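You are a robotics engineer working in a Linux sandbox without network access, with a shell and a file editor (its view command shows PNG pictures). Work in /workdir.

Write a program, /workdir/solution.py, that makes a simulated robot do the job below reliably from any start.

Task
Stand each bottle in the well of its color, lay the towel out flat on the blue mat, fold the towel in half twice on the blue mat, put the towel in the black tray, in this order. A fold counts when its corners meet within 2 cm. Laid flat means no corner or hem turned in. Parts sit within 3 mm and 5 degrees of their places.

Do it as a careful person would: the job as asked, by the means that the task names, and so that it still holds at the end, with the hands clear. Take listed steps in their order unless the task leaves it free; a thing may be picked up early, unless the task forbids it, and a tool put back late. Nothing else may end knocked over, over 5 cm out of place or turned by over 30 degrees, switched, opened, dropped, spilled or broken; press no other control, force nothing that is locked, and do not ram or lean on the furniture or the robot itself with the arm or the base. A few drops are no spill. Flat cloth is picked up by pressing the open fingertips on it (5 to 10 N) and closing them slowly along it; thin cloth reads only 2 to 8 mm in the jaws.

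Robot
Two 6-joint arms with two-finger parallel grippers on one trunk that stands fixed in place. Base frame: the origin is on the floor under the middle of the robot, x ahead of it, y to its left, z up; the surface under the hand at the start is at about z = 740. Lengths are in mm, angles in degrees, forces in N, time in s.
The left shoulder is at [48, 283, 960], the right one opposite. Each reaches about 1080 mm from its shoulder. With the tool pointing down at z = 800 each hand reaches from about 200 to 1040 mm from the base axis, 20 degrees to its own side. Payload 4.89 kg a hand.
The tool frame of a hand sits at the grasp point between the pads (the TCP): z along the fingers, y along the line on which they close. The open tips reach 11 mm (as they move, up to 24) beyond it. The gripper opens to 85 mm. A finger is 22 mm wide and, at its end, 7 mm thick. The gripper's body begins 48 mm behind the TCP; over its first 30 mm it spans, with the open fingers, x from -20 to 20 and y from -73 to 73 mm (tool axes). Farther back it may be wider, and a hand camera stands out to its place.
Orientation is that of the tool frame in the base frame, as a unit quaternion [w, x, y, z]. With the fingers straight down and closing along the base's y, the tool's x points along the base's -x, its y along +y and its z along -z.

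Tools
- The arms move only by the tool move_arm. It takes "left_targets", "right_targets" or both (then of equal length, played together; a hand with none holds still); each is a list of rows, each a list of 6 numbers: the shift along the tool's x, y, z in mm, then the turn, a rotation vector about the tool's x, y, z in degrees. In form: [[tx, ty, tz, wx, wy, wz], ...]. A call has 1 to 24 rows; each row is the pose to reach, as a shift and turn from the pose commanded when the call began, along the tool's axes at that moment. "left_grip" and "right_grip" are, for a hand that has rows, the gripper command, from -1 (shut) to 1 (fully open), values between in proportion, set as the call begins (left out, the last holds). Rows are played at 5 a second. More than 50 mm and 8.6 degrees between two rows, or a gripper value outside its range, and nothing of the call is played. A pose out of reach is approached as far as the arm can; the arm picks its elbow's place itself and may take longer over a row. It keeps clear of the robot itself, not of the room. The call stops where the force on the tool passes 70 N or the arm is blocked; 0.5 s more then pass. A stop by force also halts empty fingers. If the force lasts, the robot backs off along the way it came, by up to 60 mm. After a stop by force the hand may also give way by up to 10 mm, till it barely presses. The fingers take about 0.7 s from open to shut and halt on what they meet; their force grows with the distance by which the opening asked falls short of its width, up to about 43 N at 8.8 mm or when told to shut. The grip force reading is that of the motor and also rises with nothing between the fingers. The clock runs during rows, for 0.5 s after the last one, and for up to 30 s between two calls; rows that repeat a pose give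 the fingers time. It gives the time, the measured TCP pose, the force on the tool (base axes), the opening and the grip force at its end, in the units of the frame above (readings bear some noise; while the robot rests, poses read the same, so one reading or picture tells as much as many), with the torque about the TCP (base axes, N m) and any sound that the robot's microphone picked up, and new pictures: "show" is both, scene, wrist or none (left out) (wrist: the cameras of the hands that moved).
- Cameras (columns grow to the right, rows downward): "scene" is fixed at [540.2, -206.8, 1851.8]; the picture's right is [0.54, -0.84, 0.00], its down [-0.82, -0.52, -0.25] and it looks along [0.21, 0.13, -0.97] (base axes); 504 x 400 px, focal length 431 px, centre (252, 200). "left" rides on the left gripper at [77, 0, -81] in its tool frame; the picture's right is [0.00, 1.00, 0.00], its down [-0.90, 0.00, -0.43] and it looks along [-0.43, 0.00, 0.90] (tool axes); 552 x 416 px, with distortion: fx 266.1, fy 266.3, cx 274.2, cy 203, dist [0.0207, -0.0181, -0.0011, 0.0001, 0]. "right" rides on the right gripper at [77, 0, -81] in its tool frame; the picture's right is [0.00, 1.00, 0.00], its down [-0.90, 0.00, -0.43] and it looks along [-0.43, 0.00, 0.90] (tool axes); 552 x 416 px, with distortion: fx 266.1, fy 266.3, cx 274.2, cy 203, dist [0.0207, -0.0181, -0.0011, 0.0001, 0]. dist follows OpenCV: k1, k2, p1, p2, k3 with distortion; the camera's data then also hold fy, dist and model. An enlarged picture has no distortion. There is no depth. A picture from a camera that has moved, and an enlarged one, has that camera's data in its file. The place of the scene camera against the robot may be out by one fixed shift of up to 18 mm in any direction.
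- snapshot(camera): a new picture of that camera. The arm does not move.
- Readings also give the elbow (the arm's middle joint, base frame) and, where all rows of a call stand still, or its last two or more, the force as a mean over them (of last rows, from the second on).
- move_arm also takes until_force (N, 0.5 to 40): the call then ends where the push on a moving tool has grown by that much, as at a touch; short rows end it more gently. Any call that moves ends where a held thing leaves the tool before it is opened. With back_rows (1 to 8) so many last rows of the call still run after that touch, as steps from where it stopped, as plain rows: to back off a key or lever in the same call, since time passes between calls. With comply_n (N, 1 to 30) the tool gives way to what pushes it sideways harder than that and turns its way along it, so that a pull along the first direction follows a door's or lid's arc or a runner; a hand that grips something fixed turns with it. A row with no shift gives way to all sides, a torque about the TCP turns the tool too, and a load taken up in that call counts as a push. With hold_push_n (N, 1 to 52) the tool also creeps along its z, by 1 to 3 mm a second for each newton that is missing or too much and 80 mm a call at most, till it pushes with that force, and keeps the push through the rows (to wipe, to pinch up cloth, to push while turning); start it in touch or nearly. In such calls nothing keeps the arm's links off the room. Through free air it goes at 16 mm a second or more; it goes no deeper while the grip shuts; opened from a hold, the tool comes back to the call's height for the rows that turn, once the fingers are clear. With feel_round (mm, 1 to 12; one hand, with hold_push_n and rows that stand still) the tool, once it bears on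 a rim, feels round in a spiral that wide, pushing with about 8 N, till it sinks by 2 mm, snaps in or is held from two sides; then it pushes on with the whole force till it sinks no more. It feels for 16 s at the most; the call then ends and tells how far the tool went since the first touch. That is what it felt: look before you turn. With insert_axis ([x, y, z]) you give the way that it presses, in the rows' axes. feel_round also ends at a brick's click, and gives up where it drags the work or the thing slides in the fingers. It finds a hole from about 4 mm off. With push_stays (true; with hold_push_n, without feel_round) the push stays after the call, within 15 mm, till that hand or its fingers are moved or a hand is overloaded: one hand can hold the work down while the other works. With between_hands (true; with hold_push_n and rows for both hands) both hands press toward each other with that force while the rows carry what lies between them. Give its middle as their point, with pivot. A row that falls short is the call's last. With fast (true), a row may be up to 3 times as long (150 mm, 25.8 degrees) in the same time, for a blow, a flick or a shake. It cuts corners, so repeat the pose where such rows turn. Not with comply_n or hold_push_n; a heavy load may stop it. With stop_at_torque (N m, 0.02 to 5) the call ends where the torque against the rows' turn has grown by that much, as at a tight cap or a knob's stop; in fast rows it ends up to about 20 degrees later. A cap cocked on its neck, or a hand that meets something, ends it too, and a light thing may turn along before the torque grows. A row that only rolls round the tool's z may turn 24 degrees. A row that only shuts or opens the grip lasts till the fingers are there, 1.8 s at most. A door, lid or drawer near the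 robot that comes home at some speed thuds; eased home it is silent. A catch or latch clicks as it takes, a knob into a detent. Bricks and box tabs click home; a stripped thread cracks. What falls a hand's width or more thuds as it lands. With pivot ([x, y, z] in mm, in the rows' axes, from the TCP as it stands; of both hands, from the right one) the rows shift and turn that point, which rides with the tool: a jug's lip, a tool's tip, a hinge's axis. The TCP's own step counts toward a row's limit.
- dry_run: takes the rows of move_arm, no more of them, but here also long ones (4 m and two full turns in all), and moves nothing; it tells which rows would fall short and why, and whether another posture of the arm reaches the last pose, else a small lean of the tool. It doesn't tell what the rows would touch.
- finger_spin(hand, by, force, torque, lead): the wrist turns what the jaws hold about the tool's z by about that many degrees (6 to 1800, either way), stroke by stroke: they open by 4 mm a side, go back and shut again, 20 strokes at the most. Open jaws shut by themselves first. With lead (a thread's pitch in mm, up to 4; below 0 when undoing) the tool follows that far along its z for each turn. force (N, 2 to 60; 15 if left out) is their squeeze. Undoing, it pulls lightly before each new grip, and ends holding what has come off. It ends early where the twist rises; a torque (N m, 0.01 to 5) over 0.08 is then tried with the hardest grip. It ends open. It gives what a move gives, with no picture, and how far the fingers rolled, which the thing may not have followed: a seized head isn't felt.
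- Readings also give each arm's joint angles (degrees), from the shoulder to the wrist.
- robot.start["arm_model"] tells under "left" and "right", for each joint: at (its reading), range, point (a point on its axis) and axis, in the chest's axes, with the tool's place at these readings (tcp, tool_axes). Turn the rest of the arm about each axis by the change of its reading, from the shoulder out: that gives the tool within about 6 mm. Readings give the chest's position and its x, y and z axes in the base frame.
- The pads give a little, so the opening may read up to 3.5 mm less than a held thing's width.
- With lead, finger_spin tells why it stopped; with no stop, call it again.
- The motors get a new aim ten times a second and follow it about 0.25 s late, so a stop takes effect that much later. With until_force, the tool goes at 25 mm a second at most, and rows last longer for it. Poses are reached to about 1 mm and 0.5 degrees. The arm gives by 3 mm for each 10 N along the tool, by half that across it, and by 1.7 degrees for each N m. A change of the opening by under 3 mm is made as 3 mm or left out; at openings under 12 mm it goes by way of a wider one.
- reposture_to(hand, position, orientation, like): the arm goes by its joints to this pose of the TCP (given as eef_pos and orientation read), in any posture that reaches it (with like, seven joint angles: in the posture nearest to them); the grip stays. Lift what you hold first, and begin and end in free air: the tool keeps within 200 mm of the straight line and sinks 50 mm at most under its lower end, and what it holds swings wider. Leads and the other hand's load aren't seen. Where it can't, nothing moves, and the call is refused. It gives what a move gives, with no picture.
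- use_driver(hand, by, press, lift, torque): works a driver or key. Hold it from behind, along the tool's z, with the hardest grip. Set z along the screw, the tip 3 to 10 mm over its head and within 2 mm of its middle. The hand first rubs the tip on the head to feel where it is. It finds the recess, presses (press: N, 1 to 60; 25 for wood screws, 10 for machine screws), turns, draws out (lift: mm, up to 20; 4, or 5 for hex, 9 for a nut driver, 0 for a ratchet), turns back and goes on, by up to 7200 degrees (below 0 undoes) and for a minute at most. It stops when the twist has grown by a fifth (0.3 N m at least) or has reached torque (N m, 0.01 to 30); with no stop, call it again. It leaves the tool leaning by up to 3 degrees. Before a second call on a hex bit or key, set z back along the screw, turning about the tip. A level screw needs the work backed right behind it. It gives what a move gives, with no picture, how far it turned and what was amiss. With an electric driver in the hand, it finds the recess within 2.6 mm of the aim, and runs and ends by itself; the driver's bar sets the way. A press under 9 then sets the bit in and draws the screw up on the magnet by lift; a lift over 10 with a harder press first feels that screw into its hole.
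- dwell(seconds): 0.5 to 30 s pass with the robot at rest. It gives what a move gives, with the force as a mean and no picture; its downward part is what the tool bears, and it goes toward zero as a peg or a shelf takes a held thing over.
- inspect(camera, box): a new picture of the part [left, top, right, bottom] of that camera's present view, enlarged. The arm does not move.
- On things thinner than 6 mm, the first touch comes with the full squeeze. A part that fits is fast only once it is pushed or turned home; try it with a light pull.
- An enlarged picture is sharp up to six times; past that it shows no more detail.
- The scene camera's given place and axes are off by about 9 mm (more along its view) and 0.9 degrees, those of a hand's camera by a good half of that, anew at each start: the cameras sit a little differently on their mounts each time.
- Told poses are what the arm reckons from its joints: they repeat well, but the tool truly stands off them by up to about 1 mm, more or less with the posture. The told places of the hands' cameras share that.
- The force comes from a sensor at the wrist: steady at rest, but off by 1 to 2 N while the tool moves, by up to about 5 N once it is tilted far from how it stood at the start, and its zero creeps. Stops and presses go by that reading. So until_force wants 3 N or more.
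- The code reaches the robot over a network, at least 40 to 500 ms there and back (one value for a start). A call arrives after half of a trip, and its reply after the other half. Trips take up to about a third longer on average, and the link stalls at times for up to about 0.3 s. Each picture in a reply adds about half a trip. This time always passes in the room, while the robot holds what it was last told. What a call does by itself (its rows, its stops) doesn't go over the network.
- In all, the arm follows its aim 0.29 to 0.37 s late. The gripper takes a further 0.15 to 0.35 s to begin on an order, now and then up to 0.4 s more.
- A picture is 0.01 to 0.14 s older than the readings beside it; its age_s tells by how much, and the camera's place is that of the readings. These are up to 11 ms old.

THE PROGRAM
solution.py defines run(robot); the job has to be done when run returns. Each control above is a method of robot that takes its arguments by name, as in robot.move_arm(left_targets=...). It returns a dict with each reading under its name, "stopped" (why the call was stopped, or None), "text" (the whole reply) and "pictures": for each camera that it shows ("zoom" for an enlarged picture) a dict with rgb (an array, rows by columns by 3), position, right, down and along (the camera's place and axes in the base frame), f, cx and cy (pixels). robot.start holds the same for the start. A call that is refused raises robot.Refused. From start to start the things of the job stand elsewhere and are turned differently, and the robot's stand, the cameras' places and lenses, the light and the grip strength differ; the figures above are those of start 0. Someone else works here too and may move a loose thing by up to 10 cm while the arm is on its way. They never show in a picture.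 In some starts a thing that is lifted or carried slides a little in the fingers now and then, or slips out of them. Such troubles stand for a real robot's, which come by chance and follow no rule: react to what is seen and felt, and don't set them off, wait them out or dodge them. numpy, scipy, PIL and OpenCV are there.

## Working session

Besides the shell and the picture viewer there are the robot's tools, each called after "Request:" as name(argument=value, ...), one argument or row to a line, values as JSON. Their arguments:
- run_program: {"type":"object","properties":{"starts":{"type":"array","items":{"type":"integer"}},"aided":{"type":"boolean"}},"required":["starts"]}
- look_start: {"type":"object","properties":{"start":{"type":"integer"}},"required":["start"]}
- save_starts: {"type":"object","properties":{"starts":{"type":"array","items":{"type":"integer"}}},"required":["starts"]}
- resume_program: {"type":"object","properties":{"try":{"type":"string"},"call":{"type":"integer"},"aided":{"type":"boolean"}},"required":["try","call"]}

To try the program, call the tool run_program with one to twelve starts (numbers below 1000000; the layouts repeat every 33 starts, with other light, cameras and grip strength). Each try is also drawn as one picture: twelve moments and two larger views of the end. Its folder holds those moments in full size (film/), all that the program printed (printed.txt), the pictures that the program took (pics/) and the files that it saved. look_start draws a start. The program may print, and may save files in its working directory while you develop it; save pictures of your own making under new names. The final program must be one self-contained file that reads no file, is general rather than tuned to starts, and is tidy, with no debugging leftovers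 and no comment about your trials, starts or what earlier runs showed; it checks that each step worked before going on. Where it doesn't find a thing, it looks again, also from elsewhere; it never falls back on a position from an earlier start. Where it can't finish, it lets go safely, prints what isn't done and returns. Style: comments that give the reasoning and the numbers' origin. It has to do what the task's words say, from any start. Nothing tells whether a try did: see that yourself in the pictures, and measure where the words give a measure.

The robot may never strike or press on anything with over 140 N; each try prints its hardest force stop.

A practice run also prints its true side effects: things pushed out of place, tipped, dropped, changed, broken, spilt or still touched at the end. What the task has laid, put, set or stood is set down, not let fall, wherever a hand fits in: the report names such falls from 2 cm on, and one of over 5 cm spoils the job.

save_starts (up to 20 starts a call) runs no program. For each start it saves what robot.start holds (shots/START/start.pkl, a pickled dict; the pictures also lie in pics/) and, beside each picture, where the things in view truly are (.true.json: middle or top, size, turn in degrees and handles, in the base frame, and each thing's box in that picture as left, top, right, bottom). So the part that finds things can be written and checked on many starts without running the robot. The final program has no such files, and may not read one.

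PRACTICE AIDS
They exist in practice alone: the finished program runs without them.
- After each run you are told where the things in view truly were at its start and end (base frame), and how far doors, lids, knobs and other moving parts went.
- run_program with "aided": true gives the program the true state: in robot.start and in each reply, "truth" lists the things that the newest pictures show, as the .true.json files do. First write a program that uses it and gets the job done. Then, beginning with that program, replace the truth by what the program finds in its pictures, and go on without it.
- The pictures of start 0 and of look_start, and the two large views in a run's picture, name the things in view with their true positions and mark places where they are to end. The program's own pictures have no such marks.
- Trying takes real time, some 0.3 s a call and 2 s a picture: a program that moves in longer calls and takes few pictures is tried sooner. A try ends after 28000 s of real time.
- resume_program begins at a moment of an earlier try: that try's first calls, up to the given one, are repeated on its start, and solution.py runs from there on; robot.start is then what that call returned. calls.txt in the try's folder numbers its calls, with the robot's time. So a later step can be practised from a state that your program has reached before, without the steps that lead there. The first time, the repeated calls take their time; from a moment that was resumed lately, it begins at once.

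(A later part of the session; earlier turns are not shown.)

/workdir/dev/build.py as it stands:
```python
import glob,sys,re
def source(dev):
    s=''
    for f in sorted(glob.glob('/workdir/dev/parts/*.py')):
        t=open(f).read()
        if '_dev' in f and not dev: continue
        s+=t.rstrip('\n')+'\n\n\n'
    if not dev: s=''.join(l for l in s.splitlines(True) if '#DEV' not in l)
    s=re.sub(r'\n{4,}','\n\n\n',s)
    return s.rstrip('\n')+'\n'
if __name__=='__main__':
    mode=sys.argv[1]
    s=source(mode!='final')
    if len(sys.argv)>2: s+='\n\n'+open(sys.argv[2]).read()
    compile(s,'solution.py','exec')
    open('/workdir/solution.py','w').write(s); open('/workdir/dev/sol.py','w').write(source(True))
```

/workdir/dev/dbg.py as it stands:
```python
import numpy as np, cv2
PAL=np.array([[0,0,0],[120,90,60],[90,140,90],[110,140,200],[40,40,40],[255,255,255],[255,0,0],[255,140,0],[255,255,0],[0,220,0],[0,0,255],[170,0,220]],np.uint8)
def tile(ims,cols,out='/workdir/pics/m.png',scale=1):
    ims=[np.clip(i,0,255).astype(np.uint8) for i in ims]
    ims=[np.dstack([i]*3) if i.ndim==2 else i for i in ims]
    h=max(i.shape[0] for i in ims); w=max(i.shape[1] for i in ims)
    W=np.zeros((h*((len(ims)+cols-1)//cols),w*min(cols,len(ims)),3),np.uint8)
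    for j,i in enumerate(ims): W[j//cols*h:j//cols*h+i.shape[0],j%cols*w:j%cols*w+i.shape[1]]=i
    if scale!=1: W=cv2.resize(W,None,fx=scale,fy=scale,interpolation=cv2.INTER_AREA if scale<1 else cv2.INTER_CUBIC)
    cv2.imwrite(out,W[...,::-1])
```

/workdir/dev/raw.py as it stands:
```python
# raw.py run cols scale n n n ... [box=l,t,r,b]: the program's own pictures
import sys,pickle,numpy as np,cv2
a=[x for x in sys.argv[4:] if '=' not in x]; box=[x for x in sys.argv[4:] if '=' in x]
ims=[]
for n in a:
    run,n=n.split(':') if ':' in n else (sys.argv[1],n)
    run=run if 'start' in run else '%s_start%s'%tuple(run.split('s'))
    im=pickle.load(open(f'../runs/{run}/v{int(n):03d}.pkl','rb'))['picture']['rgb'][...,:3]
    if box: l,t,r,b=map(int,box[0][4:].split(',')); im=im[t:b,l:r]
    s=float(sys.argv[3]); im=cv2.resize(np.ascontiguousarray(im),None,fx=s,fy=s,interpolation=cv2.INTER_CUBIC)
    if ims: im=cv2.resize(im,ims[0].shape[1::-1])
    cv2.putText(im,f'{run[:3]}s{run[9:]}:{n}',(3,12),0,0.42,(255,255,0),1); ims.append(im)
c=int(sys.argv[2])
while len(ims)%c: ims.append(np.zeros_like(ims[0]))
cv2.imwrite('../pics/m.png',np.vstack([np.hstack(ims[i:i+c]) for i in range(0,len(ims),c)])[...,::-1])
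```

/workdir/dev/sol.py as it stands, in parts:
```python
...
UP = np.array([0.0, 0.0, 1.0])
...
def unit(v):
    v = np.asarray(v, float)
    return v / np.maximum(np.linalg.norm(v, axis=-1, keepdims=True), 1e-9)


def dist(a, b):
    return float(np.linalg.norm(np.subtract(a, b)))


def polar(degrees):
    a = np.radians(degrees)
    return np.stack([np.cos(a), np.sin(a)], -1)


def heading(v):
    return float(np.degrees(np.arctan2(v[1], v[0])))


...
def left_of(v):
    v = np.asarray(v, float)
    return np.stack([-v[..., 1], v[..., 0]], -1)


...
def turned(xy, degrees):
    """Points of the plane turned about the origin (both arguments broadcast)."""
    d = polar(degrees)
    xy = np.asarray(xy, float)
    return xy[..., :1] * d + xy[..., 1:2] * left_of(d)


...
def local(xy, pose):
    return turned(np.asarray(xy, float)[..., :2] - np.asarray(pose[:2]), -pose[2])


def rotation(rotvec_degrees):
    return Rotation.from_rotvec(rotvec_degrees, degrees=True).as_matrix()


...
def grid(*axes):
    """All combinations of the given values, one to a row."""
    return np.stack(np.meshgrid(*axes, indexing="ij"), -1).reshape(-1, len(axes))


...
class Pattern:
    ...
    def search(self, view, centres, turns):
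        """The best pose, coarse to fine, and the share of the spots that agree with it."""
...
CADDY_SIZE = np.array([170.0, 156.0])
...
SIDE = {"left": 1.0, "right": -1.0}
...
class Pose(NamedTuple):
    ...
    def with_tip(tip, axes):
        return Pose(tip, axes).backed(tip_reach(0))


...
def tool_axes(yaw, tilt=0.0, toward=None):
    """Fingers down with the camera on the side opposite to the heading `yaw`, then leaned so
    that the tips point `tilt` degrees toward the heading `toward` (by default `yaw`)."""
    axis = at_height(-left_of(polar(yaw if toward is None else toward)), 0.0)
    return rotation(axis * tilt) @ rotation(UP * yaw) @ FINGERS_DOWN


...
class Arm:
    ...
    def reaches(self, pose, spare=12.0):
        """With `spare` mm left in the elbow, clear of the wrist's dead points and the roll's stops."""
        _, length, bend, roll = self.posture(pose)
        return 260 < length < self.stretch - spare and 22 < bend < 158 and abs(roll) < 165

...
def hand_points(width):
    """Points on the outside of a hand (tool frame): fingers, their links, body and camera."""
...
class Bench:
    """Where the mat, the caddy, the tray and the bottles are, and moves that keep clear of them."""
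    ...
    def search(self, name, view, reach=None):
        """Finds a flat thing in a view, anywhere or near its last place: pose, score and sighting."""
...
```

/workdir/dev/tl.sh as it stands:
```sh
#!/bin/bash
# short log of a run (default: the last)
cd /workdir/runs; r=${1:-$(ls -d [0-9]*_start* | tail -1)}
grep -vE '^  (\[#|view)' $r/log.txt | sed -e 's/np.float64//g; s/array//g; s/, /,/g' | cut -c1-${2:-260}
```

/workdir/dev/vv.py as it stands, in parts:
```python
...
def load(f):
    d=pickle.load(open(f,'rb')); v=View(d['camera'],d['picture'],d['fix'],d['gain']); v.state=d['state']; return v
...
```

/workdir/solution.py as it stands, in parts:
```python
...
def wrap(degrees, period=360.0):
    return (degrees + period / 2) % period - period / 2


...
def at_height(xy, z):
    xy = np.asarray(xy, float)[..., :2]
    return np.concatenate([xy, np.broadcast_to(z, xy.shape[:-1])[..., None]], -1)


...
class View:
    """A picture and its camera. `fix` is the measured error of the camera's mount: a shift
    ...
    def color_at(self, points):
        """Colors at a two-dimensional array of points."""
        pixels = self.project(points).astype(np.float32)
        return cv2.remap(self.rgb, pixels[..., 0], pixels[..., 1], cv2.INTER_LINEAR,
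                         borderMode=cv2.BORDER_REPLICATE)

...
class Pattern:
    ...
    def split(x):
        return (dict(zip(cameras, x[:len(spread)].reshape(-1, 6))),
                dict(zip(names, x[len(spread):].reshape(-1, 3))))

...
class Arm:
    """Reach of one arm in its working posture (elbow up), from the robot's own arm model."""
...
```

Request:
resume_program(
  try="066_start12",
  call=183,
  aided=true,
)

```text
start 12: the program ran to its end; ended at 514 s after 32 calls; force stops 0; side effects: none; picture: runs/071_start12/film.png
truly, at the start (base frame, mm): color wheel caddy middle [693.0, -364.0, 758.0], turned 13.0 degrees; white squeeze bottle middle [786.0, 2.0, 798.0], turned 166.0 degrees; red squeeze bottle middle [925.0, 39.0, 798.0], turned 22.0 degrees; orange squeeze bottle middle [830.0, -162.0, 798.0], turned 179.0 degrees; yellow squeeze bottle middle [913.0, -148.0, 798.0], turned 59.0 degrees; green squeeze bottle middle [679.0, 35.0, 798.0], turned 78.0 degrees; blue squeeze bottle middle [773.0, -81.0, 798.0], turned 124.0 degrees; purple squeeze bottle middle [910.0, -52.0, 798.0], turned -178.0 degrees; towel middle [826.0, 359.0, 760.0], its own corners [[809.0, 337.0, 753.0], [912.0, 256.0, 758.0], [873.0, 362.0, 758.0], [728.0, 466.0, 741.0]], 27% lying open; blue mat top [815.0, -15.0, 742.0], turned -90.0 degrees; linen tray top [925.0, -398.0, 744.0], turned -96.0 degrees; black tray middle [925.0, -398.0, 752.0], turned -96.0 degrees
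truly, at the end (base frame, mm): color wheel caddy middle [693.0, -364.0, 758.0], turned 13.0 degrees; white squeeze bottle middle [693.0, -365.0, 804.0], turned 166.0 degrees; red squeeze bottle middle [709.0, -312.0, 804.0], turned 92.0 degrees; orange squeeze bottle middle [747.0, -351.0, 804.0], turned -161.0 degrees; yellow squeeze bottle middle [731.0, -405.0, 804.0], turned 59.0 degrees; green squeeze bottle middle [678.0, -416.0, 804.0], turned 62.0 degrees; blue squeeze bottle middle [640.0, -377.0, 804.0], turned 134.0 degrees; purple squeeze bottle middle [656.0, -324.0, 804.0], turned 147.0 degrees; towel middle [960.0, -388.0, 755.0], its own corners [[913.0, -285.0, 748.0], [910.0, -287.0, 747.0], [915.0, -290.0, 745.0], [915.0, -286.0, 754.0]], 20% lying open; blue mat top [815.0, -15.0, 742.0], turned -90.0 degrees; linen tray top [925.0, -398.0, 744.0], turned -96.0 degrees; black tray middle [925.0, -398.0, 752.0], turned -96.0 degrees; blue paint jar middle [1240.0, -621.0, 791.0], turned -108.0 degrees
```

Request:
resume_program(
  try="066_start12",
  call=183,
  aided=true,
)

```text
start 12: the program ran to its end; ended at 517 s after 34 calls; force stops 0; side effects: none; picture: runs/072_start12/film.png
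truly, at the start (base frame, mm): color wheel caddy middle [693.0, -364.0, 758.0], turned 13.0 degrees; white squeeze bottle middle [786.0, 2.0, 798.0], turned 166.0 degrees; red squeeze bottle middle [925.0, 39.0, 798.0], turned 22.0 degrees; orange squeeze bottle middle [830.0, -162.0, 798.0], turned 179.0 degrees; yellow squeeze bottle middle [913.0, -148.0, 798.0], turned 59.0 degrees; green squeeze bottle middle [679.0, 35.0, 798.0], turned 78.0 degrees; blue squeeze bottle middle [773.0, -81.0, 798.0], turned 124.0 degrees; purple squeeze bottle middle [910.0, -52.0, 798.0], turned -178.0 degrees; towel middle [826.0, 359.0, 760.0], its own corners [[809.0, 337.0, 753.0], [912.0, 256.0, 758.0], [873.0, 362.0, 758.0], [728.0, 466.0, 741.0]], 27% lying open; blue mat top [815.0, -15.0, 742.0], turned -90.0 degrees; linen tray top [925.0, -398.0, 744.0], turned -96.0 degrees; black tray middle [925.0, -398.0, 752.0], turned -96.0 degrees
truly, at the end (base frame, mm): color wheel caddy middle [693.0, -364.0, 758.0], turned 13.0 degrees; white squeeze bottle middle [693.0, -365.0, 804.0], turned 166.0 degrees; red squeeze bottle middle [709.0, -312.0, 804.0], turned 92.0 degrees; orange squeeze bottle middle [747.0, -351.0, 804.0], turned -161.0 degrees; yellow squeeze bottle middle [731.0, -405.0, 804.0], turned 59.0 degrees; green squeeze bottle middle [678.0, -416.0, 804.0], turned 62.0 degrees; blue squeeze bottle middle [640.0, -377.0, 804.0], turned 134.0 degrees; purple squeeze bottle middle [656.0, -324.0, 804.0], turned 147.0 degrees; towel middle [934.0, -397.0, 754.0], its own corners [[872.0, -301.0, 747.0], [871.0, -305.0, 747.0], [874.0, -309.0, 745.0], [875.0, -304.0, 754.0]], 22% lying open; blue mat top [815.0, -15.0, 742.0], turned -90.0 degrees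; linen tray top [925.0, -398.0, 744.0], turned -96.0 degrees; black tray middle [925.0, -398.0, 752.0], turned -96.0 degrees; blue paint jar middle [1240.0, -621.0, 791.0], turned -108.0 degrees
```

```bash
cd /workdir/dev; ./tl.sh 071_start12 200 | grep -v ^lean; ./tl.sh 072_start12 200 | grep -v ^lean; grep lean ../runs/072_start12/log.txt | tail -3
```

```text
variant 18 20 rigid
T #185 look [[870,-99,746],[872,-99,745],[869,-91,743],[866,-95,752]] 0.26 767.0 d01 2 d23 10 d03 8 d12 9 max 10 v2 area 0.250 open 1.00 [797.   -2.3   0. ] [149.  203.6] [144.4 199.1] [149.  203.6] [
T #193 scooped [[870,-99,746],[872,-99,745],[869,-91,743],[866,-95,752]] 0.25 769.0 d01 2 d23 10 d03 8 d12 9 max 10 v3
off [-54.6  80.1] goal [ 971.3 -484.7] -186.45241165209913 caddy [ 693.2 -364.5   13.4] tray [ 926.  -398.9   -6.5]
T #195 translated [[813,20,746],[814,19,745],[811,21,743],[811,25,752]] 0.24 775.0 d01 2 d23 10 d03 8 d12 4 max 10 v4
   turn wanted 0 is -17 length 218 hold [742.6 227.8]
T #198 spun [[760,52,746],[761,50,745],[760,54,743],[761,56,752]] 0.2 789.0 d01 2 d23 9 d03 7 d12 5 max 9 v6
   turn wanted -90 is -74 length 191 hold [877.2 204.8]
T #201 spun [[731,101,745],[733,98,744],[739,97,743],[730,104,752]] 0.13 806.0 d01 4 d23 15 d03 8 d12 6 max 15 v8
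   turn wanted -186 is -146 length 116 hold [842.9  60.8]
T #204 before the tray [[853,38,745],[852,34,745],[855,30,743],[854,36,751]] 0.2 785.0 d01 4 d23 10 d03 6 d12 5 max 10 v10
   turn wanted -186 is 179 length 201 hold [ 970.1 -129.6]
T #207 on the rim [[933,-155,746],[930,-157,745],[932,-162,743],[932,-158,752]] 0.19 821.0 d01 4 d23 10 d03 7 d12 6 max 10 v12
   turn wanted -186 is 155 length 200 hold [ 970.5 -354.3]
T #210 in the tray [[913,-284,748],[910,-287,747],[916,-289,745],[916,-286,754]] 0.2 782.0 d01 4 d23 9 d03 7 d12 7 max 9 v14
   turn wanted -186 is 160 length 207 hold [ 971.9 -485.4]
T #213 opened [[913,-285,748],[910,-287,747],[915,-290,745],[915,-286,754]] 0.2 782.0 d01 4 d23 10 d03 6 d12 6 max 10
T #215 look [[913,-285,748],[910,-287,747],[915,-290,745],[915,-286,754]] 0.2 783.0 d01 4 d23 10 d03 6 d12 6 max 10 v16 area 0.230 open 0.23 [ 951.3 -399.1  -17.4] [162.1 207.9] [ 65.5 133.2] [161.5 2
fills [-82.5 -64.8] [ 11.9 -27.2] [13.5  9.7] [14.1  9.9] 0.92
tray False
calls 215
variant 18 20 trail
T #185 look [[870,-99,746],[872,-99,745],[869,-91,743],[866,-95,752]] 0.26 767.0 d01 2 d23 10 d03 8 d12 9 max 10 v2 area 0.250 open 1.00 [797.   -2.3   0. ] [149.  203.6] [144.4 199.1] [149.  203.6] [
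T #193 scooped [[870,-99,746],[872,-99,745],[869,-91,743],[866,-95,752]] 0.24 770.0 d01 2 d23 10 d03 8 d12 9 max 10 v3
off [-54.9  80.6] goal [ 971.6 -485.1] -186.45241165209913 caddy [ 693.2 -364.5   13.4] tray [ 926.  -398.9   -6.5]
run -81.41778005810986 [ 901.5 -352.5]
T #195 pulled [[798,-18,746],[800,-18,745],[799,-12,743],[795,-13,752]] 0.24 773.0 d01 2 d23 10 d03 8 d12 6 max 10 v4
   turn wanted 0 is -4 length 219 hold [681.  169.7]
T #198 turned [[715,115,746],[715,113,745],[721,113,743],[720,117,752]] 0.21 776.0 d01 2 d23 10 d03 8 d12 6 max 10 v5
   turn wanted -103 is -113 length 209 hold [921.7 161.3]
T #202 turned [[894,121,745],[891,121,744],[889,116,743],[894,118,750]] 0.18 782.0 d01 3 d23 9 d03 6 d12 5 max 9 v7
   turn wanted -206 is 134 length 198 hold [859.8 -76. ]
T #206 on the rim [[877,-172,745],[873,-175,745],[874,-179,743],[875,-174,751]] 0.19 822.0 d01 5 d23 9 d03 7 d12 5 max 9 v9
   turn wanted -206 is 153 length 200 hold [ 905.2 -372.2]
T #209 over the tray [[888,-272,763],[884,-271,753],[885,-274,745],[887,-274,764]] 0.2 807.0 d01 11 d23 19 d03 2 d12 9 max 19 v11
   turn wanted -206 is 153 length 201 hold [ 919.  -471.4]
T #212 in the tray [[872,-300,747],[871,-304,747],[874,-308,745],[874,-304,754]] 0.21 782.0 d01 4 d23 10 d03 8 d12 5 max 10 v13
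   turn wanted -186 is 173 length 207 hold [ 972.  -485.4]
T #215 opened [[872,-301,747],[871,-305,747],[874,-308,745],[874,-304,754]] 0.22 778.0 d01 4 d23 10 d03 8 d12 5 max 10
T #217 look [[872,-301,747],[871,-305,747],[874,-309,745],[875,-304,754]] 0.22 775.0 d01 4 d23 10 d03 8 d12 5 max 10 v15 area 0.243 open 0.00 [ 933.3 -404.7   -8. ] [166.6 202.1] [ 91.2 154.6] [164.5 
fills [-56.8 -43.4] [12.6 -9.8] [16.5 -2. ] [18.6  4.1] 0.973
tray False
calls 217
lean [ 951.4 -481.5] 8
lean [ 961.6 -483.6] 10
lean [ 971.6 -485.1] 12
```

```bash
cd /workdir/dev; python3 raw.py 072s12 3 0.9 4 6 8 9 10 11 13 14 15
```

```text
(no output)
```

View /workdir/pics/m.png

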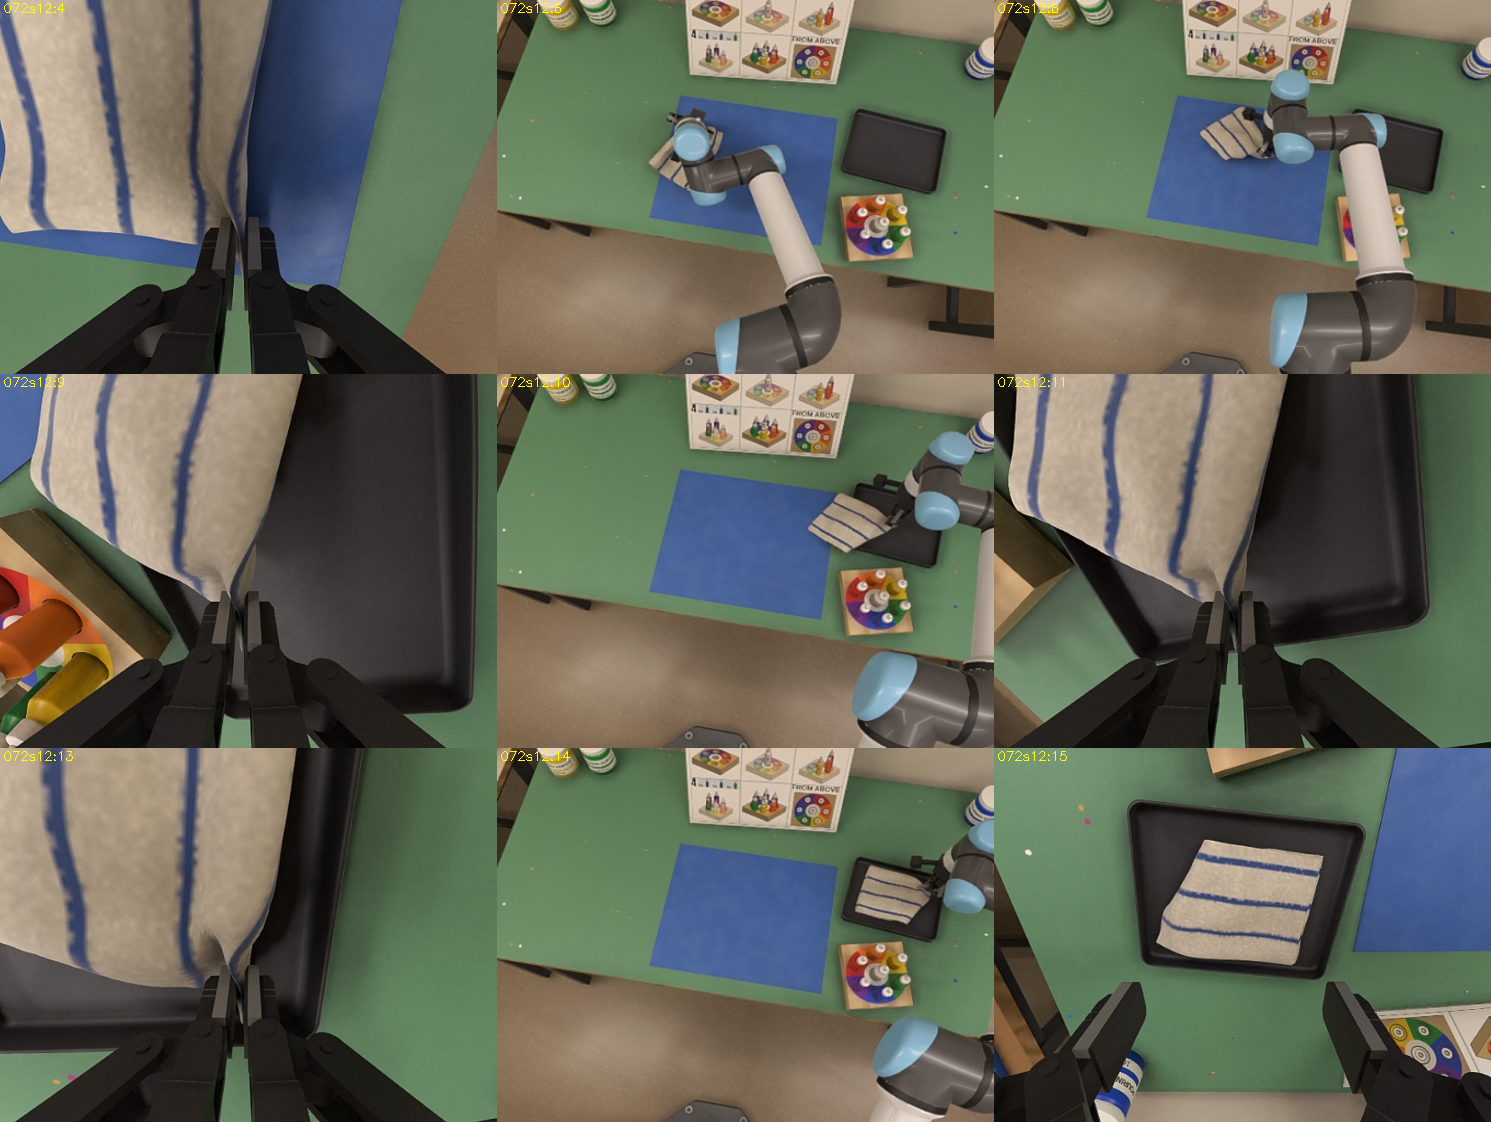

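```bash
cd /workdir/dev; cat views.py | head -30; python3 - <<'EOF'
import pickle,numpy as np,cv2,sys
sys.argv=['x']
exec(open('../solution.py').read().split('def run(robot)')[0])
ims=[]
for run,n in (('072',15),('071',16)):
    d=pickle.load(open(f'../runs/{run}_start12/v{n:03d}.pkl','rb'))
    v=View(d['camera'],d['picture'],d['fix'],d['gain'])
    xs=np.arange(1060,790,-0.4); ys=np.arange(-250,-550,-0.4)
    xy=np.stack(np.meshgrid(xs,ys,indexing='ij'),-1)
    ims.append(np.clip(v.color_at(at_height(xy,748)),0,255).astype(np.uint8))
cv2.imwrite('../pics/m.png',np.hstack(ims)[...,::-1])
EOF
```

```text
# usage: views.py cols run:view ...   -> pics/m.png, views from above with the true corners
import sys
from vv import *
def sheet(items,cols,cell=1.7,box=None):
    ims=[]
    for it in items:
        run,n=it.rsplit(':',1)
        run=run if 'start' in run else '%s_start%s'%tuple(run.split('s'))
        v=load(f'../runs/{run}/v{int(n):03d}.pkl'); b=pickle.load(open(f'../runs/{run}/bench.pkl','rb'))
        mx,my=b['poses']['mat'][:2]
        t=[t for t in v.state['truth'] or [] if t['name']=='towel']
        c=np.array(t[0]['own_corners']) if t else None
        cy=my+30 if c is None else (c[:,1].max()+c[:,1].min())/2
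        low,high=np.array([mx-240,cy-290]),np.array([mx+210,cy+290])
        im=np.clip(ortho(v,low[0],high[0],low[1],high[1],cell,745.),0,255).astype(np.uint8).copy()
        px=lambda p:(int(round((high[1]-p[1])/cell)),int(round((high[0]-p[0])/cell)))
        if c is not None:
            for k,p in enumerate(c):
                cv2.circle(im,px(p),4,(255,0,0),1); cv2.putText(im,str(k),tuple(np.add(px(p),(5,-3))),0,0.4,(255,255,0),1)
        cv2.putText(im,it+(f" {t[0]['lies_open']}" if t else ''),(3,12),0,0.42,(255,255,255),1)
        ims.append(im)
    while len(ims)%cols: ims.append(np.zeros_like(ims[0]))
    out=np.vstack([np.hstack(ims[i:i+cols]) for i in range(0,len(ims),cols)])
    cv2.imwrite('../pics/m.png',out[...,::-1])
if __name__=='__main__':
    sheet(sys.argv[2:],int(sys.argv[1]))
```

View /workdir/pics/m.png

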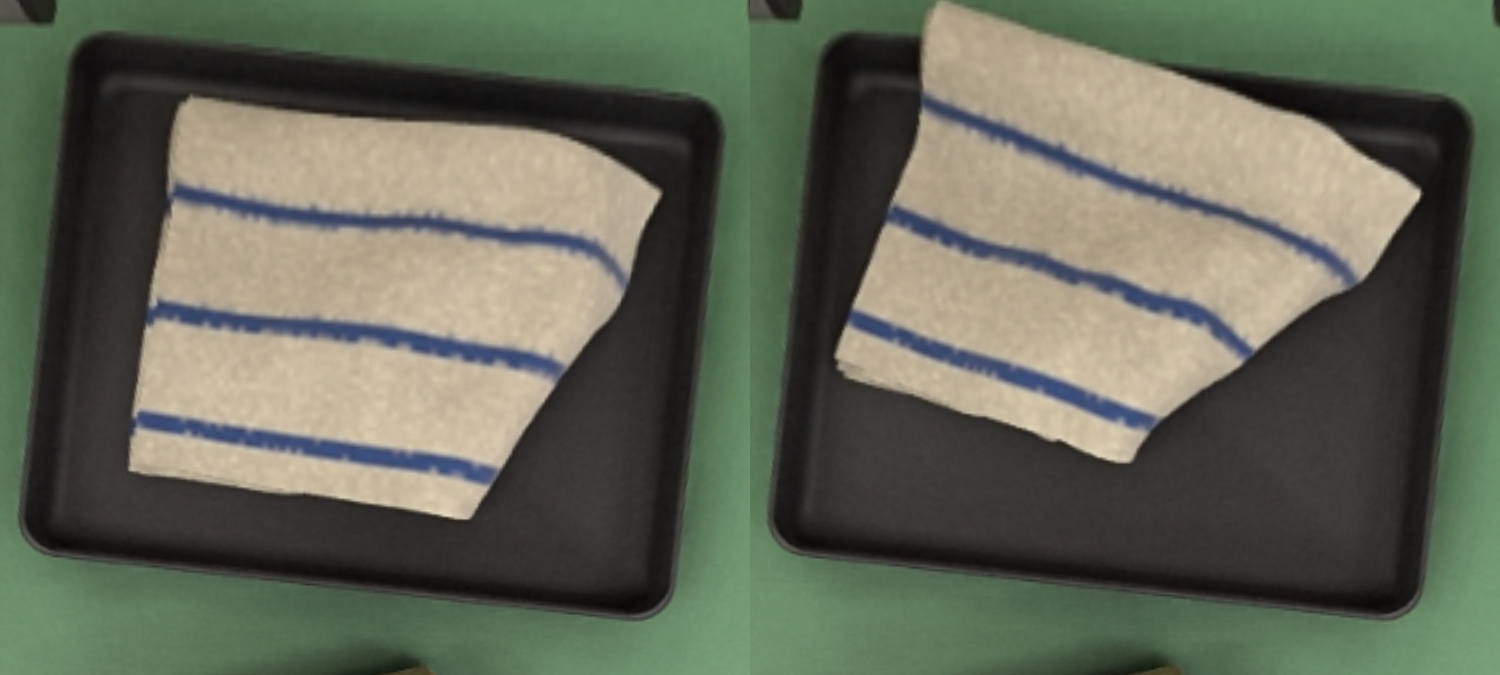

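```bash
cd /workdir/dev; cat > tw.py <<'EOF'
import json,glob,pickle,sys
exec(open('../solution.py').read().split('def run(robot)')[0])
start=pickle.load(open('../shots/0/start.pkl','rb')); arm=Arm('right',start)
def layout(n):
    T={}
    for f in glob.glob(f'../shots/{n}/**/*.true.json',recursive=True):
        j=json.load(open(f)); j=j if isinstance(j,list) else j.get('things',j)
        for t in j: T[t['name']]=t
    g=lambda k:(lambda t:np.r_[(t.get('centre') or t.get('top') or t.get('middle'))[:2],t.get('yaw',0)])(T[k])
    return g('blue mat'),g('color wheel caddy'),g('black tray')
if __name__=='__main__':
    for n in range(20):
        m,c,t=layout(n); print(n,m[:2],c[:2]-m[:2],c[2].round(),t[:2]-m[:2],wrap(t[2]+90,180).round())
EOF
python3 tw.py
```

```text
Traceback (most recent call last):
  File "/workdir/dev/tw.py", line 13, in <module>
    m,c,t=layout(n); print(n,m[:2],c[:2]-m[:2],c[2].round(),t[:2]-m[:2],wrap(t[2]+90,180).round())
          ~~~~~~^^^
  File "/workdir/dev/tw.py", line 10, in layout
    return g('blue mat'),g('color wheel caddy'),g('black tray')
                                                ~^^^^^^^^^^^^^^
  File "/workdir/dev/tw.py", line 9, in <lambda>
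    g=lambda k:(lambda t:np.r_[(t.get('centre') or t.get('top') or t.get('middle'))[:2],t.get('yaw',0)])(T[k])
                                                                                                         ~^^^
KeyError: 'black tray'
```

```bash
cd /workdir/dev; sed -i "s/g('black tray')/g('linen tray' if 'linen tray' in T else 'black tray')/" tw.py; python3 tw.py; python3 -c "
import json,glob
for f in glob.glob('../shots/0/**/*.true.json',recursive=True): print(f,[t['name'] for t in json.load(open(f))])"
```

```text
0 [815. -15.] [-136. -405.] 174.0 [  95. -414.] -11.0
1 [815. -15.] [ -92. -353.] 89.0 [ 129. -370.] 3.0
2 [815. -15.] [-125. -351.] 178.0 [  88. -407.] -4.0
3 [815. -15.] [-105. -374.] -174.0 [ 141. -402.] -8.0
4 [815. -15.] [-122. -421.] 88.0 [ 139. -388.] 5.0
5 [815. -15.] [-120. -393.] -2.0 [ 123. -380.] -4.0
6 [815. -15.] [-125. -390.] 20.0 [ 112. -393.] 4.0
7 [815.  35.] [-117. -309.] 5.0 [ 113. -409.] 10.0
8 [815.  35.] [-124. -348.] 72.0 [ 129. -368.] 2.0
9 [815. -15.] [ -94. -376.] -92.0 [ 117. -375.] 0.0
10 [815. -15.] [-118. -364.] -12.0 [ 129. -376.] 3.0
11 [815. -15.] [-113. -346.] 177.0 [ 110. -404.] 3.0
12 [815. -15.] [-122. -349.] 13.0 [ 110. -383.] -6.0
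13 [815. -15.] [-100. -349.] -87.0 [ 134. -382.] -6.0
14 [815. -65.] [-126. -409.] -166.0 [ 105. -369.] 3.0
15 [ 815. -115.] [-126. -376.] -17.0 [ 114. -401.] -8.0
16 [ 865. -115.] [-136. -327.] -90.0 [  74. -413.] 0.0
17 [815. -15.] [-120. -377.] -23.0 [ 135. -382.] 1.0
18 [815.  85.] [-133. -353.] -85.0 [ 122. -379.] -7.0
19 [815.  85.] [-110. -392.] -74.0 [ 116. -395.] 1.0Traceback (most recent call last):
  File "<string>", line 3, in <module>
    for f in glob.glob('../shots/0/**/*.true.json',recursive=True): print(f,[t['name'] for t in json.load(open(f))])
                                                                             ~^^^^^^^^
TypeError: string indices must be integers, not 'str'
```

```bash
cd /workdir/dev; cat > tw2.py <<'EOF'
from tw import *
L=150.; off=np.array([-55.,-80.]); th0=heading(off)
def plan(n,r0,r1,dy):
    m,c,t=layout(n); tt=wrap(t[2]+90,180)
    centre=np.array([m[0]-18,m[1]+dy]); P0=centre+off-L*polar(th0); th1=th0+tt; P1=t[:2]+turned(off,tt)-L*polar(th1)
    C0=P0+r0*left_of(polar(th0)); C1=P1-r1*left_of(polar(th1)); d=C1-C0
    thm=heading(d)+np.degrees(np.arcsin((r0+r1)/np.linalg.norm(d)))
    A=[(C0-r0*left_of(polar(a)),a) for a in np.linspace(th0,thm,12)]; B=[(C1+r1*left_of(polar(a)),a) for a in np.linspace(thm,th1,12)]
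    S=A+[(A[-1][0]+(B[0][0]-A[-1][0])*s,thm) for s in np.linspace(0,1,10)]+B
    lean=0; gap=1e3; card=1e3; xm=0
    for p,a in S:
        h=p+L*polar(a); xm=max(xm,h[0]); tip=at_height(h,765.); out=at_height(-left_of(unit((tip-arm.base)[:2])),0.)
        for more in range(0,70,2):
            if arm.reaches(Pose.with_tip(tip,rotation(out*more)@rotation((a-th0)*UP)@tool_axes(90,10,0)),18): break
        lean=max(lean,more)
        pts=h+turned(np.concatenate([grid([-74],np.linspace(-100,100,9)),grid([74],np.linspace(-100,100,9))])-off,a-th0)
        gap=min(gap,(np.abs(local(pts,c))-CADDY_SIZE/2).max(1).min())
        k=pts[:,1]>m[1]-190
        if k.any(): card=min(card,m[0]+220-pts[k,0].max())
    return round(thm),round(dist(A[-1][0],B[0][0])),round(xm),lean,round(gap),round(card)
for cfg in ((100,0,40),(100,40,40),(130,20,40),(130,20,90),(160,20,90)):
    print(cfg)
    R=np.array([plan(n,*cfg) for n in range(20)])
    for k,name in enumerate('heading straight xmax lean caddy card'.split()): print('  ',name,R[:,k])
EOF
python3 tw2.py
```

```text
(100, 0, 40)
   heading [-70 -64 -71 -64 -64 -65 -68 -69 -63 -66 -64 -69 -67 -63 -67 -67 -74 -64 -65 -67]
   straight [393 343 381 386 362 357 363 377 342 348 349 375 359 363 338 380 384 358 358 368]
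   xmax [ 998 1038  984 1059 1046 1035 1010 1003 1039 1024 1037 1007 1019 1051 1006 1023 1010 1046 1036 1019]
   lean [ 4 14  2 42 30 12  6  4 12 10 14  6  8 34  6 60 12 28 12  8]
   caddy [34 18 11 31 51 36 52  6 27 10 21 12 31 23 55 28  5 34 37 44]
   card [33  1 39 11 15 19 28 31  0 23  1 30 25 13 30 24 48 15 19 25]
(100, 40, 40)
   heading [-67 -60 -68 -59 -61 -61 -65 -67 -60 -62 -61 -66 -63 -59 -64 -63 -72 -60 -60 -64]
   straight [348 301 340 339 322 312 325 344 299 306 308 337 315 316 299 335 347 315 311 328]
   xmax [1016 1047  997 1073 1054 1048 1019 1009 1049 1035 1046 1016 1033 1065 1015 1039 1021 1056 1051 1028]
   lean [ 8 28  4 52 36 28  8  6 16 12 24  8 12 46 22 66 12 38 16 10]
   caddy [49 24 18 42 63 48 52 10 36 28 41 16 39 33 57 40 11 49 47 48]
   card [ 26  -3  33 -14  -6  -3   9  29 -20   3  -2  11   3 -10  11   1  43  -6  -5   5]
(130, 20, 40)
   heading [-66 -59 -68 -59 -59 -60 -64 -66 -59 -61 -60 -65 -62 -58 -63 -63 -71 -59 -60 -63]
   straight [341 288 331 329 309 302 313 330 286 294 295 325 305 306 287 326 338 303 302 316]
   xmax [1012 1049  996 1072 1056 1048 1020 1011 1051 1036 1048 1017 1032 1064 1017 1036 1020 1057 1050 1029]
   lean [ 8 52  4 62 54 50 10  6 16 40 50  8 36 60 48 68 26 56 16 10]
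   caddy [30  9 11 31 57 43 51 -4 31 17 28  3 29 14 52 25  8 40 44 41]
   card [29 -3 35  6 11 14 25 29 -4 19 -2 27 21  8 26 19 45 11 14 22]
(130, 20, 90)
   heading [-69 -63 -71 -63 -63 -64 -67 -69 -63 -65 -64 -68 -66 -62 -67 -66 -73 -63 -64 -67]
   straight [395 344 385 383 363 356 368 384 342 349 350 380 360 360 342 380 391 358 356 371]
   xmax [1006 1040  989 1064 1048 1039 1013 1004 1041 1027 1039 1010 1024 1055 1008 1029 1015 1048 1041 1021]
   lean [ 6 14  2 38 16 14  6  4 14 10 14  6 10 26  6 58 12 16 14  8]
   caddy [43 19 12 35 62 46 52  7 33 27 40 12 40 26 57 36 11 41 55 48]
   card [33  1 39 -9 -2  2 14 33  1  7  2 15  9 -6 16  6 49 -2  1 10]
(160, 20, 90)
   heading [-67 -60 -69 -60 -61 -61 -65 -67 -60 -62 -61 -66 -63 -60 -64 -64 -72 -60 -61 -64]
   straight [364 309 355 349 329 322 336 353 307 316 316 348 327 325 309 348 363 323 322 338]
   xmax [1010 1046  994 1069 1053 1045 1018 1009 1048 1033 1045 1015 1029 1061 1014 1034 1019 1054 1047 1027]
   lean [ 8 40  2 56 46 40  8  6 16 20 40  8 12 52 38 68 12 46 14 10]
   caddy [39 15 14 36 54 40 52  3 31 14 24 14 29 26 57 34  6 35 42 46]
   card [32 -1 39  8 -4  0 28 32 -2  5  0 30  7 -8 14 22 49 -4 -1 25]
```

```bash
cd /workdir/dev; cat > tw2.py <<'EOF'
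from tw import *
L=150.; off=np.array([-55.,-80.]); th0=heading(off)
def plan(n,r0,r1,dy,gx,gy):
    m,c,t=layout(n); tt=wrap(t[2]+90,180)
    centre=np.array([m[0]-18,m[1]+dy]); P0=centre+off-L*polar(th0); th1=th0+tt; P1=t[:2]+turned(off,tt)-L*polar(th1)
    G=np.array([min(m[0]+gx,P1[0]+10),m[1]+gy]); thg=heading(P1-G)
    C0=P0+r0*left_of(polar(th0)); C1=G-r1*left_of(polar(thg)); d=C1-C0
    thm=heading(d)+np.degrees(np.arcsin((r0+r1)/np.linalg.norm(d)))
    A=[(C0-r0*left_of(polar(a)),a) for a in np.linspace(th0,thm,12)]; B=[(C1+r1*left_of(polar(a)),a) for a in np.linspace(thm,thg,12)]
    S=A+[(A[-1][0]+(B[0][0]-A[-1][0])*s,thm) for s in np.linspace(0,1,10)]+B+[(G+(P1-G)*s,thg) for s in np.linspace(0,1,10)]+[(P1,a) for a in np.linspace(thg,th1,8)]
    lean=0; gap=1e3; card=1e3; xm=0; hand=1e3
    for p,a in S:
        h=p+L*polar(a); xm=max(xm,h[0]); tip=at_height(h,765.); out=at_height(-left_of(unit((tip-arm.base)[:2])),0.)
        for more in range(0,70,2):
            po=Pose.with_tip(tip,rotation(out*more)@rotation((a-th0)*UP)@tool_axes(90,10,0))
            if arm.reaches(po,14): break
        lean=max(lean,more)
        H=po.point+hand_points(5)@po.axes.T; low=H[H[:,2]<870]
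        hand=min(hand,np.linalg.norm(low[:,:2]-c[:2],axis=1).min()-70)
        pts=h+turned(np.concatenate([grid([-74],np.linspace(-100,100,9)),grid([74],np.linspace(-100,100,9))])-off,a-th0)
        gap=min(gap,(np.abs(local(pts,c))-CADDY_SIZE/2).max(1).min())
        k=pts[:,1]>m[1]-190
        if k.any(): card=min(card,m[0]+220-pts[k,0].max())
    return round(thm),round(dist(A[-1][0],B[0][0])),round(xm),lean,round(gap),round(card),round(hand)
for cfg in ((130,40,90,90,-150),(130,40,50,90,-180),(160,40,100,85,-180)):
    print(cfg)
    R=np.array([plan(n,*cfg) for n in range(20)])
    for k,name in enumerate('heading straight xmax lean caddy card hand'.split()): print('  ',name,R[:,k])
EOF
python3 tw2.py; python3 - <<'EOF'
import json,glob
for n in (0,7,14,15,16,18):
  for f in glob.glob(f'/workdir/shots/{n}/**/*scene*.true.json',recursive=True):
    j=json.load(open(f)); j=j if isinstance(j,list) else j['things']
    print(n,[(t['name'],t.get('centre'),t.get('size')) for t in j if 'bottle' not in t['name'] and 'caddy' not in t['name'] and 'towel' not in t['name']])
EOF
```

```text
(130, 40, 90, 90, -150)
   heading [-59 -60 -59 -60 -60 -60 -59 -59 -60 -60 -60 -59 -60 -60 -59 -60 -58 -60 -60 -60]
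   straight [152 161 149 162 161 159 155 153 161 158 160 154 156 162 155 156 145 161 159 156]
   xmax [ 977 1025  977 1048 1035 1020  990  981 1027 1007 1024  986 1000 1040  983 1005 1028 1034 1022 1000]
   lean [ 0  8  0 16 12  8  0  0  8  4  8  0  2 12  0  8 10 12  6  2]
   caddy [41 19 26 37 58 44 52 23 33 19 29 17 47 30 57 29 35 39 53 48]
   card [-14 -16 -14 -16 -16 -15 -14 -14 -16 -15 -16 -14 -15 -16 -14 -15 -13 -16 -16 -15]
   hand [22 49 57 50 63 36 55 83 73 22 66 82 47 48 28 44 87 64 59 39]
(130, 40, 50, 90, -180)
   heading [-57 -58 -57 -58 -58 -58 -58 -57 -58 -58 -58 -58 -58 -58 -58 -58 -56 -58 -58 -58]
   straight [139 149 136 150 150 148 142 140 150 146 149 141 144 150 143 144 130 150 148 144]
   xmax [ 981 1034  981 1056 1043 1029  996  986 1036 1015 1032  991 1007 1049  990 1012 1032 1043 1030 1006]
   lean [ 0 12  0 32 14 10  2  2 10  6 10  2  4 16  2 50 52 14  8  2]
   caddy [36 13 24 30 53 39 52 15 26 16 24 14 40 17 57 25 33 34 43 48]
   card [-14  -8 -14  -8  -8  -8 -15 -14  -8 -16  -8 -15 -15  -8 -15 -15 -13  -8  -8 -15]
   hand [22 49 57 50 63 36 55 50 73 22 66 78 47 48 28 44 69 64 59 39]
(160, 40, 100, 85, -180)
   heading [-62 -62 -62 -62 -62 -62 -62 -62 -62 -62 -62 -62 -62 -62 -62 -62 -61 -62 -62 -62]
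   straight [168 178 166 179 178 177 172 170 179 175 178 171 174 179 172 173 161 179 177 173]
   xmax [ 983 1038  967 1059 1047 1032 1000  990 1040 1019 1036  995 1011 1052  995 1015 1017 1046 1034 1010]
   lean [ 0 12  0 44 30 10  4  0 12  8 12  2  6 40  2 42  6 30 10  4]
   caddy [35 10 21 27 51 38 52 14 22 14 23 11 38 14 57 24 29 35 42 48]
   card [ 0 -3  0  6 -3 -2 -1 -1  6 -2 -3 -1 -1  6 -1 -1  0  6 -2 -1]
   hand [22 49 57 50 63 36 55 70 73 22 66 82 47 48 28 44 92 64 59 39]
0 [('blue mat', None, [450.0, 380.0]), ('linen tray', None, [244.0, 194.0])]
7 [('blue mat', None, [450.0, 380.0]), ('linen tray', None, [244.0, 194.0])]
14 [('blue mat', None, [450.0, 380.0]), ('linen tray', None, [244.0, 194.0])]
15 [('blue mat', None, [450.0, 380.0]), ('linen tray', None, [244.0, 194.0])]
16 [('blue mat', None, [450.0, 380.0]), ('linen tray', None, [244.0, 194.0]), ('black tray', [939.0, -528.0, 752.0], [250.0, 200.0, 25.0])]
18 [('blue mat', None, [450.0, 380.0]), ('linen tray', None, [244.0, 194.0])]
```

```bash
cd /workdir/dev; cat >> tw2.py <<'EOF'
print('fold 2 pitch')
left=Arm('left',start)
def pitch(a,hand,tip):
    for more in range(0,60,2):
        axes = rotation([0, 90 +10 - more, 0]) @ rotation(-SIDE[hand] * 16 * UP) @ tool_axes(-90 * SIDE[hand], 90, 0)
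        if a.reaches(Pose.with_tip(np.array(tip,float),axes)): return more-10
for mx in (815,865):
    print(mx,[(y0,pitch(arm,'right',(mx+40,y0-81,756)),pitch(left,'left',(mx+40,y0+81,756))) for y0 in (-50,-25,0,50,75,100,125,150,175)])
EOF
sed -i 's/^for cfg in .*/for cfg in ((130,40,75,80,-150),(130,30,25,80,-150),(110,30,25,80,-150)):/' tw2.py; python3 tw2.py; sed -i 's/tool_axes(90,10,0)/tool_axes(-90,10,0)/' tw2.py; python3 tw2.py | head -8
```

```text
(130, 40, 75, 80, -150)
   heading [-60 -60 -60 -60 -60 -60 -60 -60 -60 -60 -60 -60 -60 -60 -60 -60 -59 -60 -60 -60]
   straight [137 146 135 147 146 145 140 139 146 143 146 139 142 147 141 142 131 147 145 142]
   xmax [ 982 1032  966 1054 1041 1027  997  988 1034 1014 1030  993 1007 1046  991 1012 1017 1041 1029 1007]
   lean [ 0 10  0 18 14 10  2  0 10  6 10  2  4 14  2 26  6 12  8  2]
   caddy [38 15 21 31 55 41 52 15 31 16 25 13 42 25 57 28 28 37 46 48]
   card [-4 -7 -4 -7 -7 -6 -5 -5 -7 -6 -6 -5 -5 -7 -5 -5 -3 -7 -6 -5]
   hand [22 49 57 50 63 36 55 70 73 22 66 82 47 48 28 44 85 64 59 39]
(130, 30, 25, 80, -150)
   heading [-40 -43 -39 -43 -43 -43 -41 -41 -43 -42 -43 -41 -42 -43 -42 -42 -37 -43 -43 -42]
   straight [46 59 42 60 59 57 51 48 59 55 58 49 53 60 51 53 33 60 57 53]
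   xmax [1000 1032 1001 1054 1041 1027  999  999 1034 1014 1030  999 1007 1046  998 1012 1053 1041 1029 1007]
   lean [68 68 68 68 68 68 68 68 60 68 68 68 68 68 68 68 68 68 42 48]
   caddy [38 15 21 31 55 41 52 15 31 16 25 13 41 25 57 28 28 37 46 48]
   card [-5 -7 -5 -7 -7 -7 -6 -6 -7 -7 -7 -6 -6 -7 -6 -6 -5 -7 -7 -6]
   hand [22 35 57 50 63 36 55 29 66 22 62 54 47 38 28 44 44 64 59 39]
(110, 30, 25, 80, -150)
   heading [-53 -54 -52 -54 -54 -54 -53 -53 -54 -53 -54 -53 -53 -54 -53 -53 -52 -54 -54 -53]
   straight [ 98 106  97 107 106 105 101 100 106 104 106 100 102 107 101 102  93 106 105 102]
   xmax [ 982 1032  981 1054 1041 1027  997  988 1034 1014 1030  993 1007 1046  991 1012 1032 1041 1029 1007]
   lean [ 2 10  2 18 14 10  2  2 10  6 10  2  4 14 44 62 66 12  8  4]
   caddy [38 15 21 31 55 41 52 15 31 16 25 13 42 25 57 28 28 37 47 48]
   card [-5 -7 -5 -7 -7 -7 -6 -6 -7 -7 -7 -6 -6 -7 -6 -6 -5 -7 -7 -6]
   hand [22 49 57 50 63 36 55 42 73 22 66 71 47 48 28 44 56 64 59 39]
fold 2 pitch
815 [(-50, -10, -10), (-25, -10, -10), (0, -10, -10), (50, -10, -10), (75, -10, -10), (100, -8, -10), (125, -6, -10), (150, -4, -10), (175, 0, -10)]
865 [(-50, -8, -2), (-25, -6, -4), (0, -6, -6), (50, -2, -8), (75, 0, -10), (100, 2, -10), (125, 6, -10), (150, 8, -10), (175, 12, -10)]
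(130, 40, 75, 80, -150)
   heading [-60 -60 -60 -60 -60 -60 -60 -60 -60 -60 -60 -60 -60 -60 -60 -60 -59 -60 -60 -60]
   straight [137 146 135 147 146 145 140 139 146 143 146 139 142 147 141 142 131 147 145 142]
   xmax [ 982 1032  966 1054 1041 1027  997  988 1034 1014 1030  993 1007 1046  991 1012 1017 1041 1029 1007]
   lean [ 0 10  0 18 14 10  2  0 10  6 10  2  4 14  2 10  6 12  8  2]
   caddy [38 15 21 31 55 41 52 15 31 16 25 13 42 25 57 28 28 37 46 48]
   card [-4 -7 -4 -7 -7 -6 -5 -5 -7 -6 -6 -5 -5 -7 -5 -5 -3 -7 -6 -5]
   hand [22 49 53 50 63 36 55 70 73 22 66 64 47 48 28 44 62 64 59 39]
```

```bash
cd /workdir/dev; cat vv.py | head -30; python3 - <<'EOF'
from vv import *
import pickle
for run,ns in (('072',(5,6,7,8,9,10,11,12)),('071',(10,11,12,13))):
  b=pickle.load(open(f'../runs/{run}_start12/bench.pkl','rb'))
  for n in ns:
    v=load(f'../runs/{run}_start12/v{n:03d}.pkl')
    for shift in ((0,0,0),(60,-50,10)):
        be=Bench(None); be.poses=dict(b['poses']); be.poses['tray']=b['poses']['tray']+shift
        p,s,si=be.search('tray',v,reach=120)
        print(run,n,v.camera,shift,p-b['poses']['tray'],round(s,2),len(si[0]))
EOF
```

```text
import pickle,glob,json,numpy as np,cv2
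import build; exec(build.source(True))
LOGFILE=None
from dbg import tile
def load(f):
    d=pickle.load(open(f,'rb')); v=View(d['camera'],d['picture'],d['fix'],d['gain']); v.state=d['state']; return v
def pose_of(v,h=None):
    h=h or v.camera; w,x,y,z=v.state[h+'_orientation']
    return Pose(np.array(v.state[h+'_eef_pos'],float),Rotation.from_quat([x,y,z,w]).as_matrix())
def pic(png,fix):
    import json
    d=json.load(open(png[:-4]+'.json')); d['rgb']=cv2.imread(png)[...,::-1]
    return View('x',d,fix)
def ortho(v,x0,x1,y0,y1,cell=1.0,z=744.):
    xs=np.arange(x1,x0,-cell); ys=np.arange(y1,y0,-cell)
    return v.color_at(at_height(np.stack(np.meshgrid(xs,ys,indexing='ij'),-1),z))
def draw(o,low,high,true=None,cell=1.5,text=None):
    im=np.clip(ortho(o.view,low[0],high[0],low[1],high[1],cell,o.z),0,255).astype(np.uint8).copy()
    px=lambda p:(int(round((high[1]-p[1])/cell)),int(round((high[0]-p[0])/cell)))
    for p in o.points[::4]: cv2.circle(im,px(p),0,(255,255,255),-1)
    for c in o.corners:
        col=(255,0,0) if c.score>0.5 else (255,200,0)
        cv2.line(im,px(c.point),px(c.point+25*c.inward),col,1); 
        if c.score>0.3: cv2.line(im,px(c.point),px(c.point+40*c.hem),(255,0,255),1)
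        cv2.putText(im,f'{c.score:.1f}',tuple(np.add(px(c.point-16*c.inward),(-10,4))),0,0.4,col,1)
    if true is not None:
        for p in true: cv2.circle(im,px(p),3,(0,255,255),1)
    if text: cv2.putText(im,text,(3,12),0,0.42,(255,255,255),1)
    return im
072 5 right (0, 0, 0) [-120. -120.  -30.] 0.0 0
072 5 right (60, -50, 10) [ -60. -170.  -20.] 0.0 0
072 6 scene (0, 0, 0) [ 0.   0.1 -0.2] 1.0 120
072 6 scene (60, -50, 10) [ 0.   0.1 -0.1] 1.0 120
072 7 right (0, 0, 0) [-95.  133.2  12.6] 0.19 0
072 7 right (60, -50, 10) [-36.   82.9  36.8] 0.05 0
072 8 scene (0, 0, 0) [ 2.1 -1.1 -0.4] 0.72 64
072 8 scene (60, -50, 10) [ 1.9 -1.1 -0.3] 0.72 65
072 9 right (0, 0, 0) [-10.7 -77.    1.2] 0.67 8
072 9 right (60, -50, 10) [ -4.6 -77.6   0.5] 0.68 25
072 10 scene (0, 0, 0) [-3.6 -0.7 -0.2] 0.58 48
072 10 scene (60, -50, 10) [-3.6 -0.7 -0.2] 0.58 48
072 11 right (0, 0, 0) [ -9.  -99.    0.3] 0.58 15
072 11 right (60, -50, 10) [ -19.8 -104.5   -3. ] 0.58 5
072 12 scene (0, 0, 0) [ 1.6 -0.5  0.3] 0.84 94
072 12 scene (60, -50, 10) [ 1.5 -0.5  0.4] 0.84 94
071 10 right (0, 0, 0) [ 20.6 118.4 -30. ] 0.28 7
071 10 right (60, -50, 10) [77.  83.4 -0.8] 0.23 4
071 11 scene (0, 0, 0) [ 2.3 -1.1  0.2] 0.74 66
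071 11 scene (60, -50, 10) [ 2.2 -1.1  0.1] 0.74 67
071 12 right (0, 0, 0) [ 93.8 -42.7 -30. ] 0.56 7
071 12 right (60, -50, 10) [ -0.3 -20.5   0.2] 0.58 24
071 13 scene (0, 0, 0) [-3.6 -0.7 -0.3] 0.63 58
071 13 scene (60, -50, 10) [-3.6 -0.7 -0.3] 0.63 58
```

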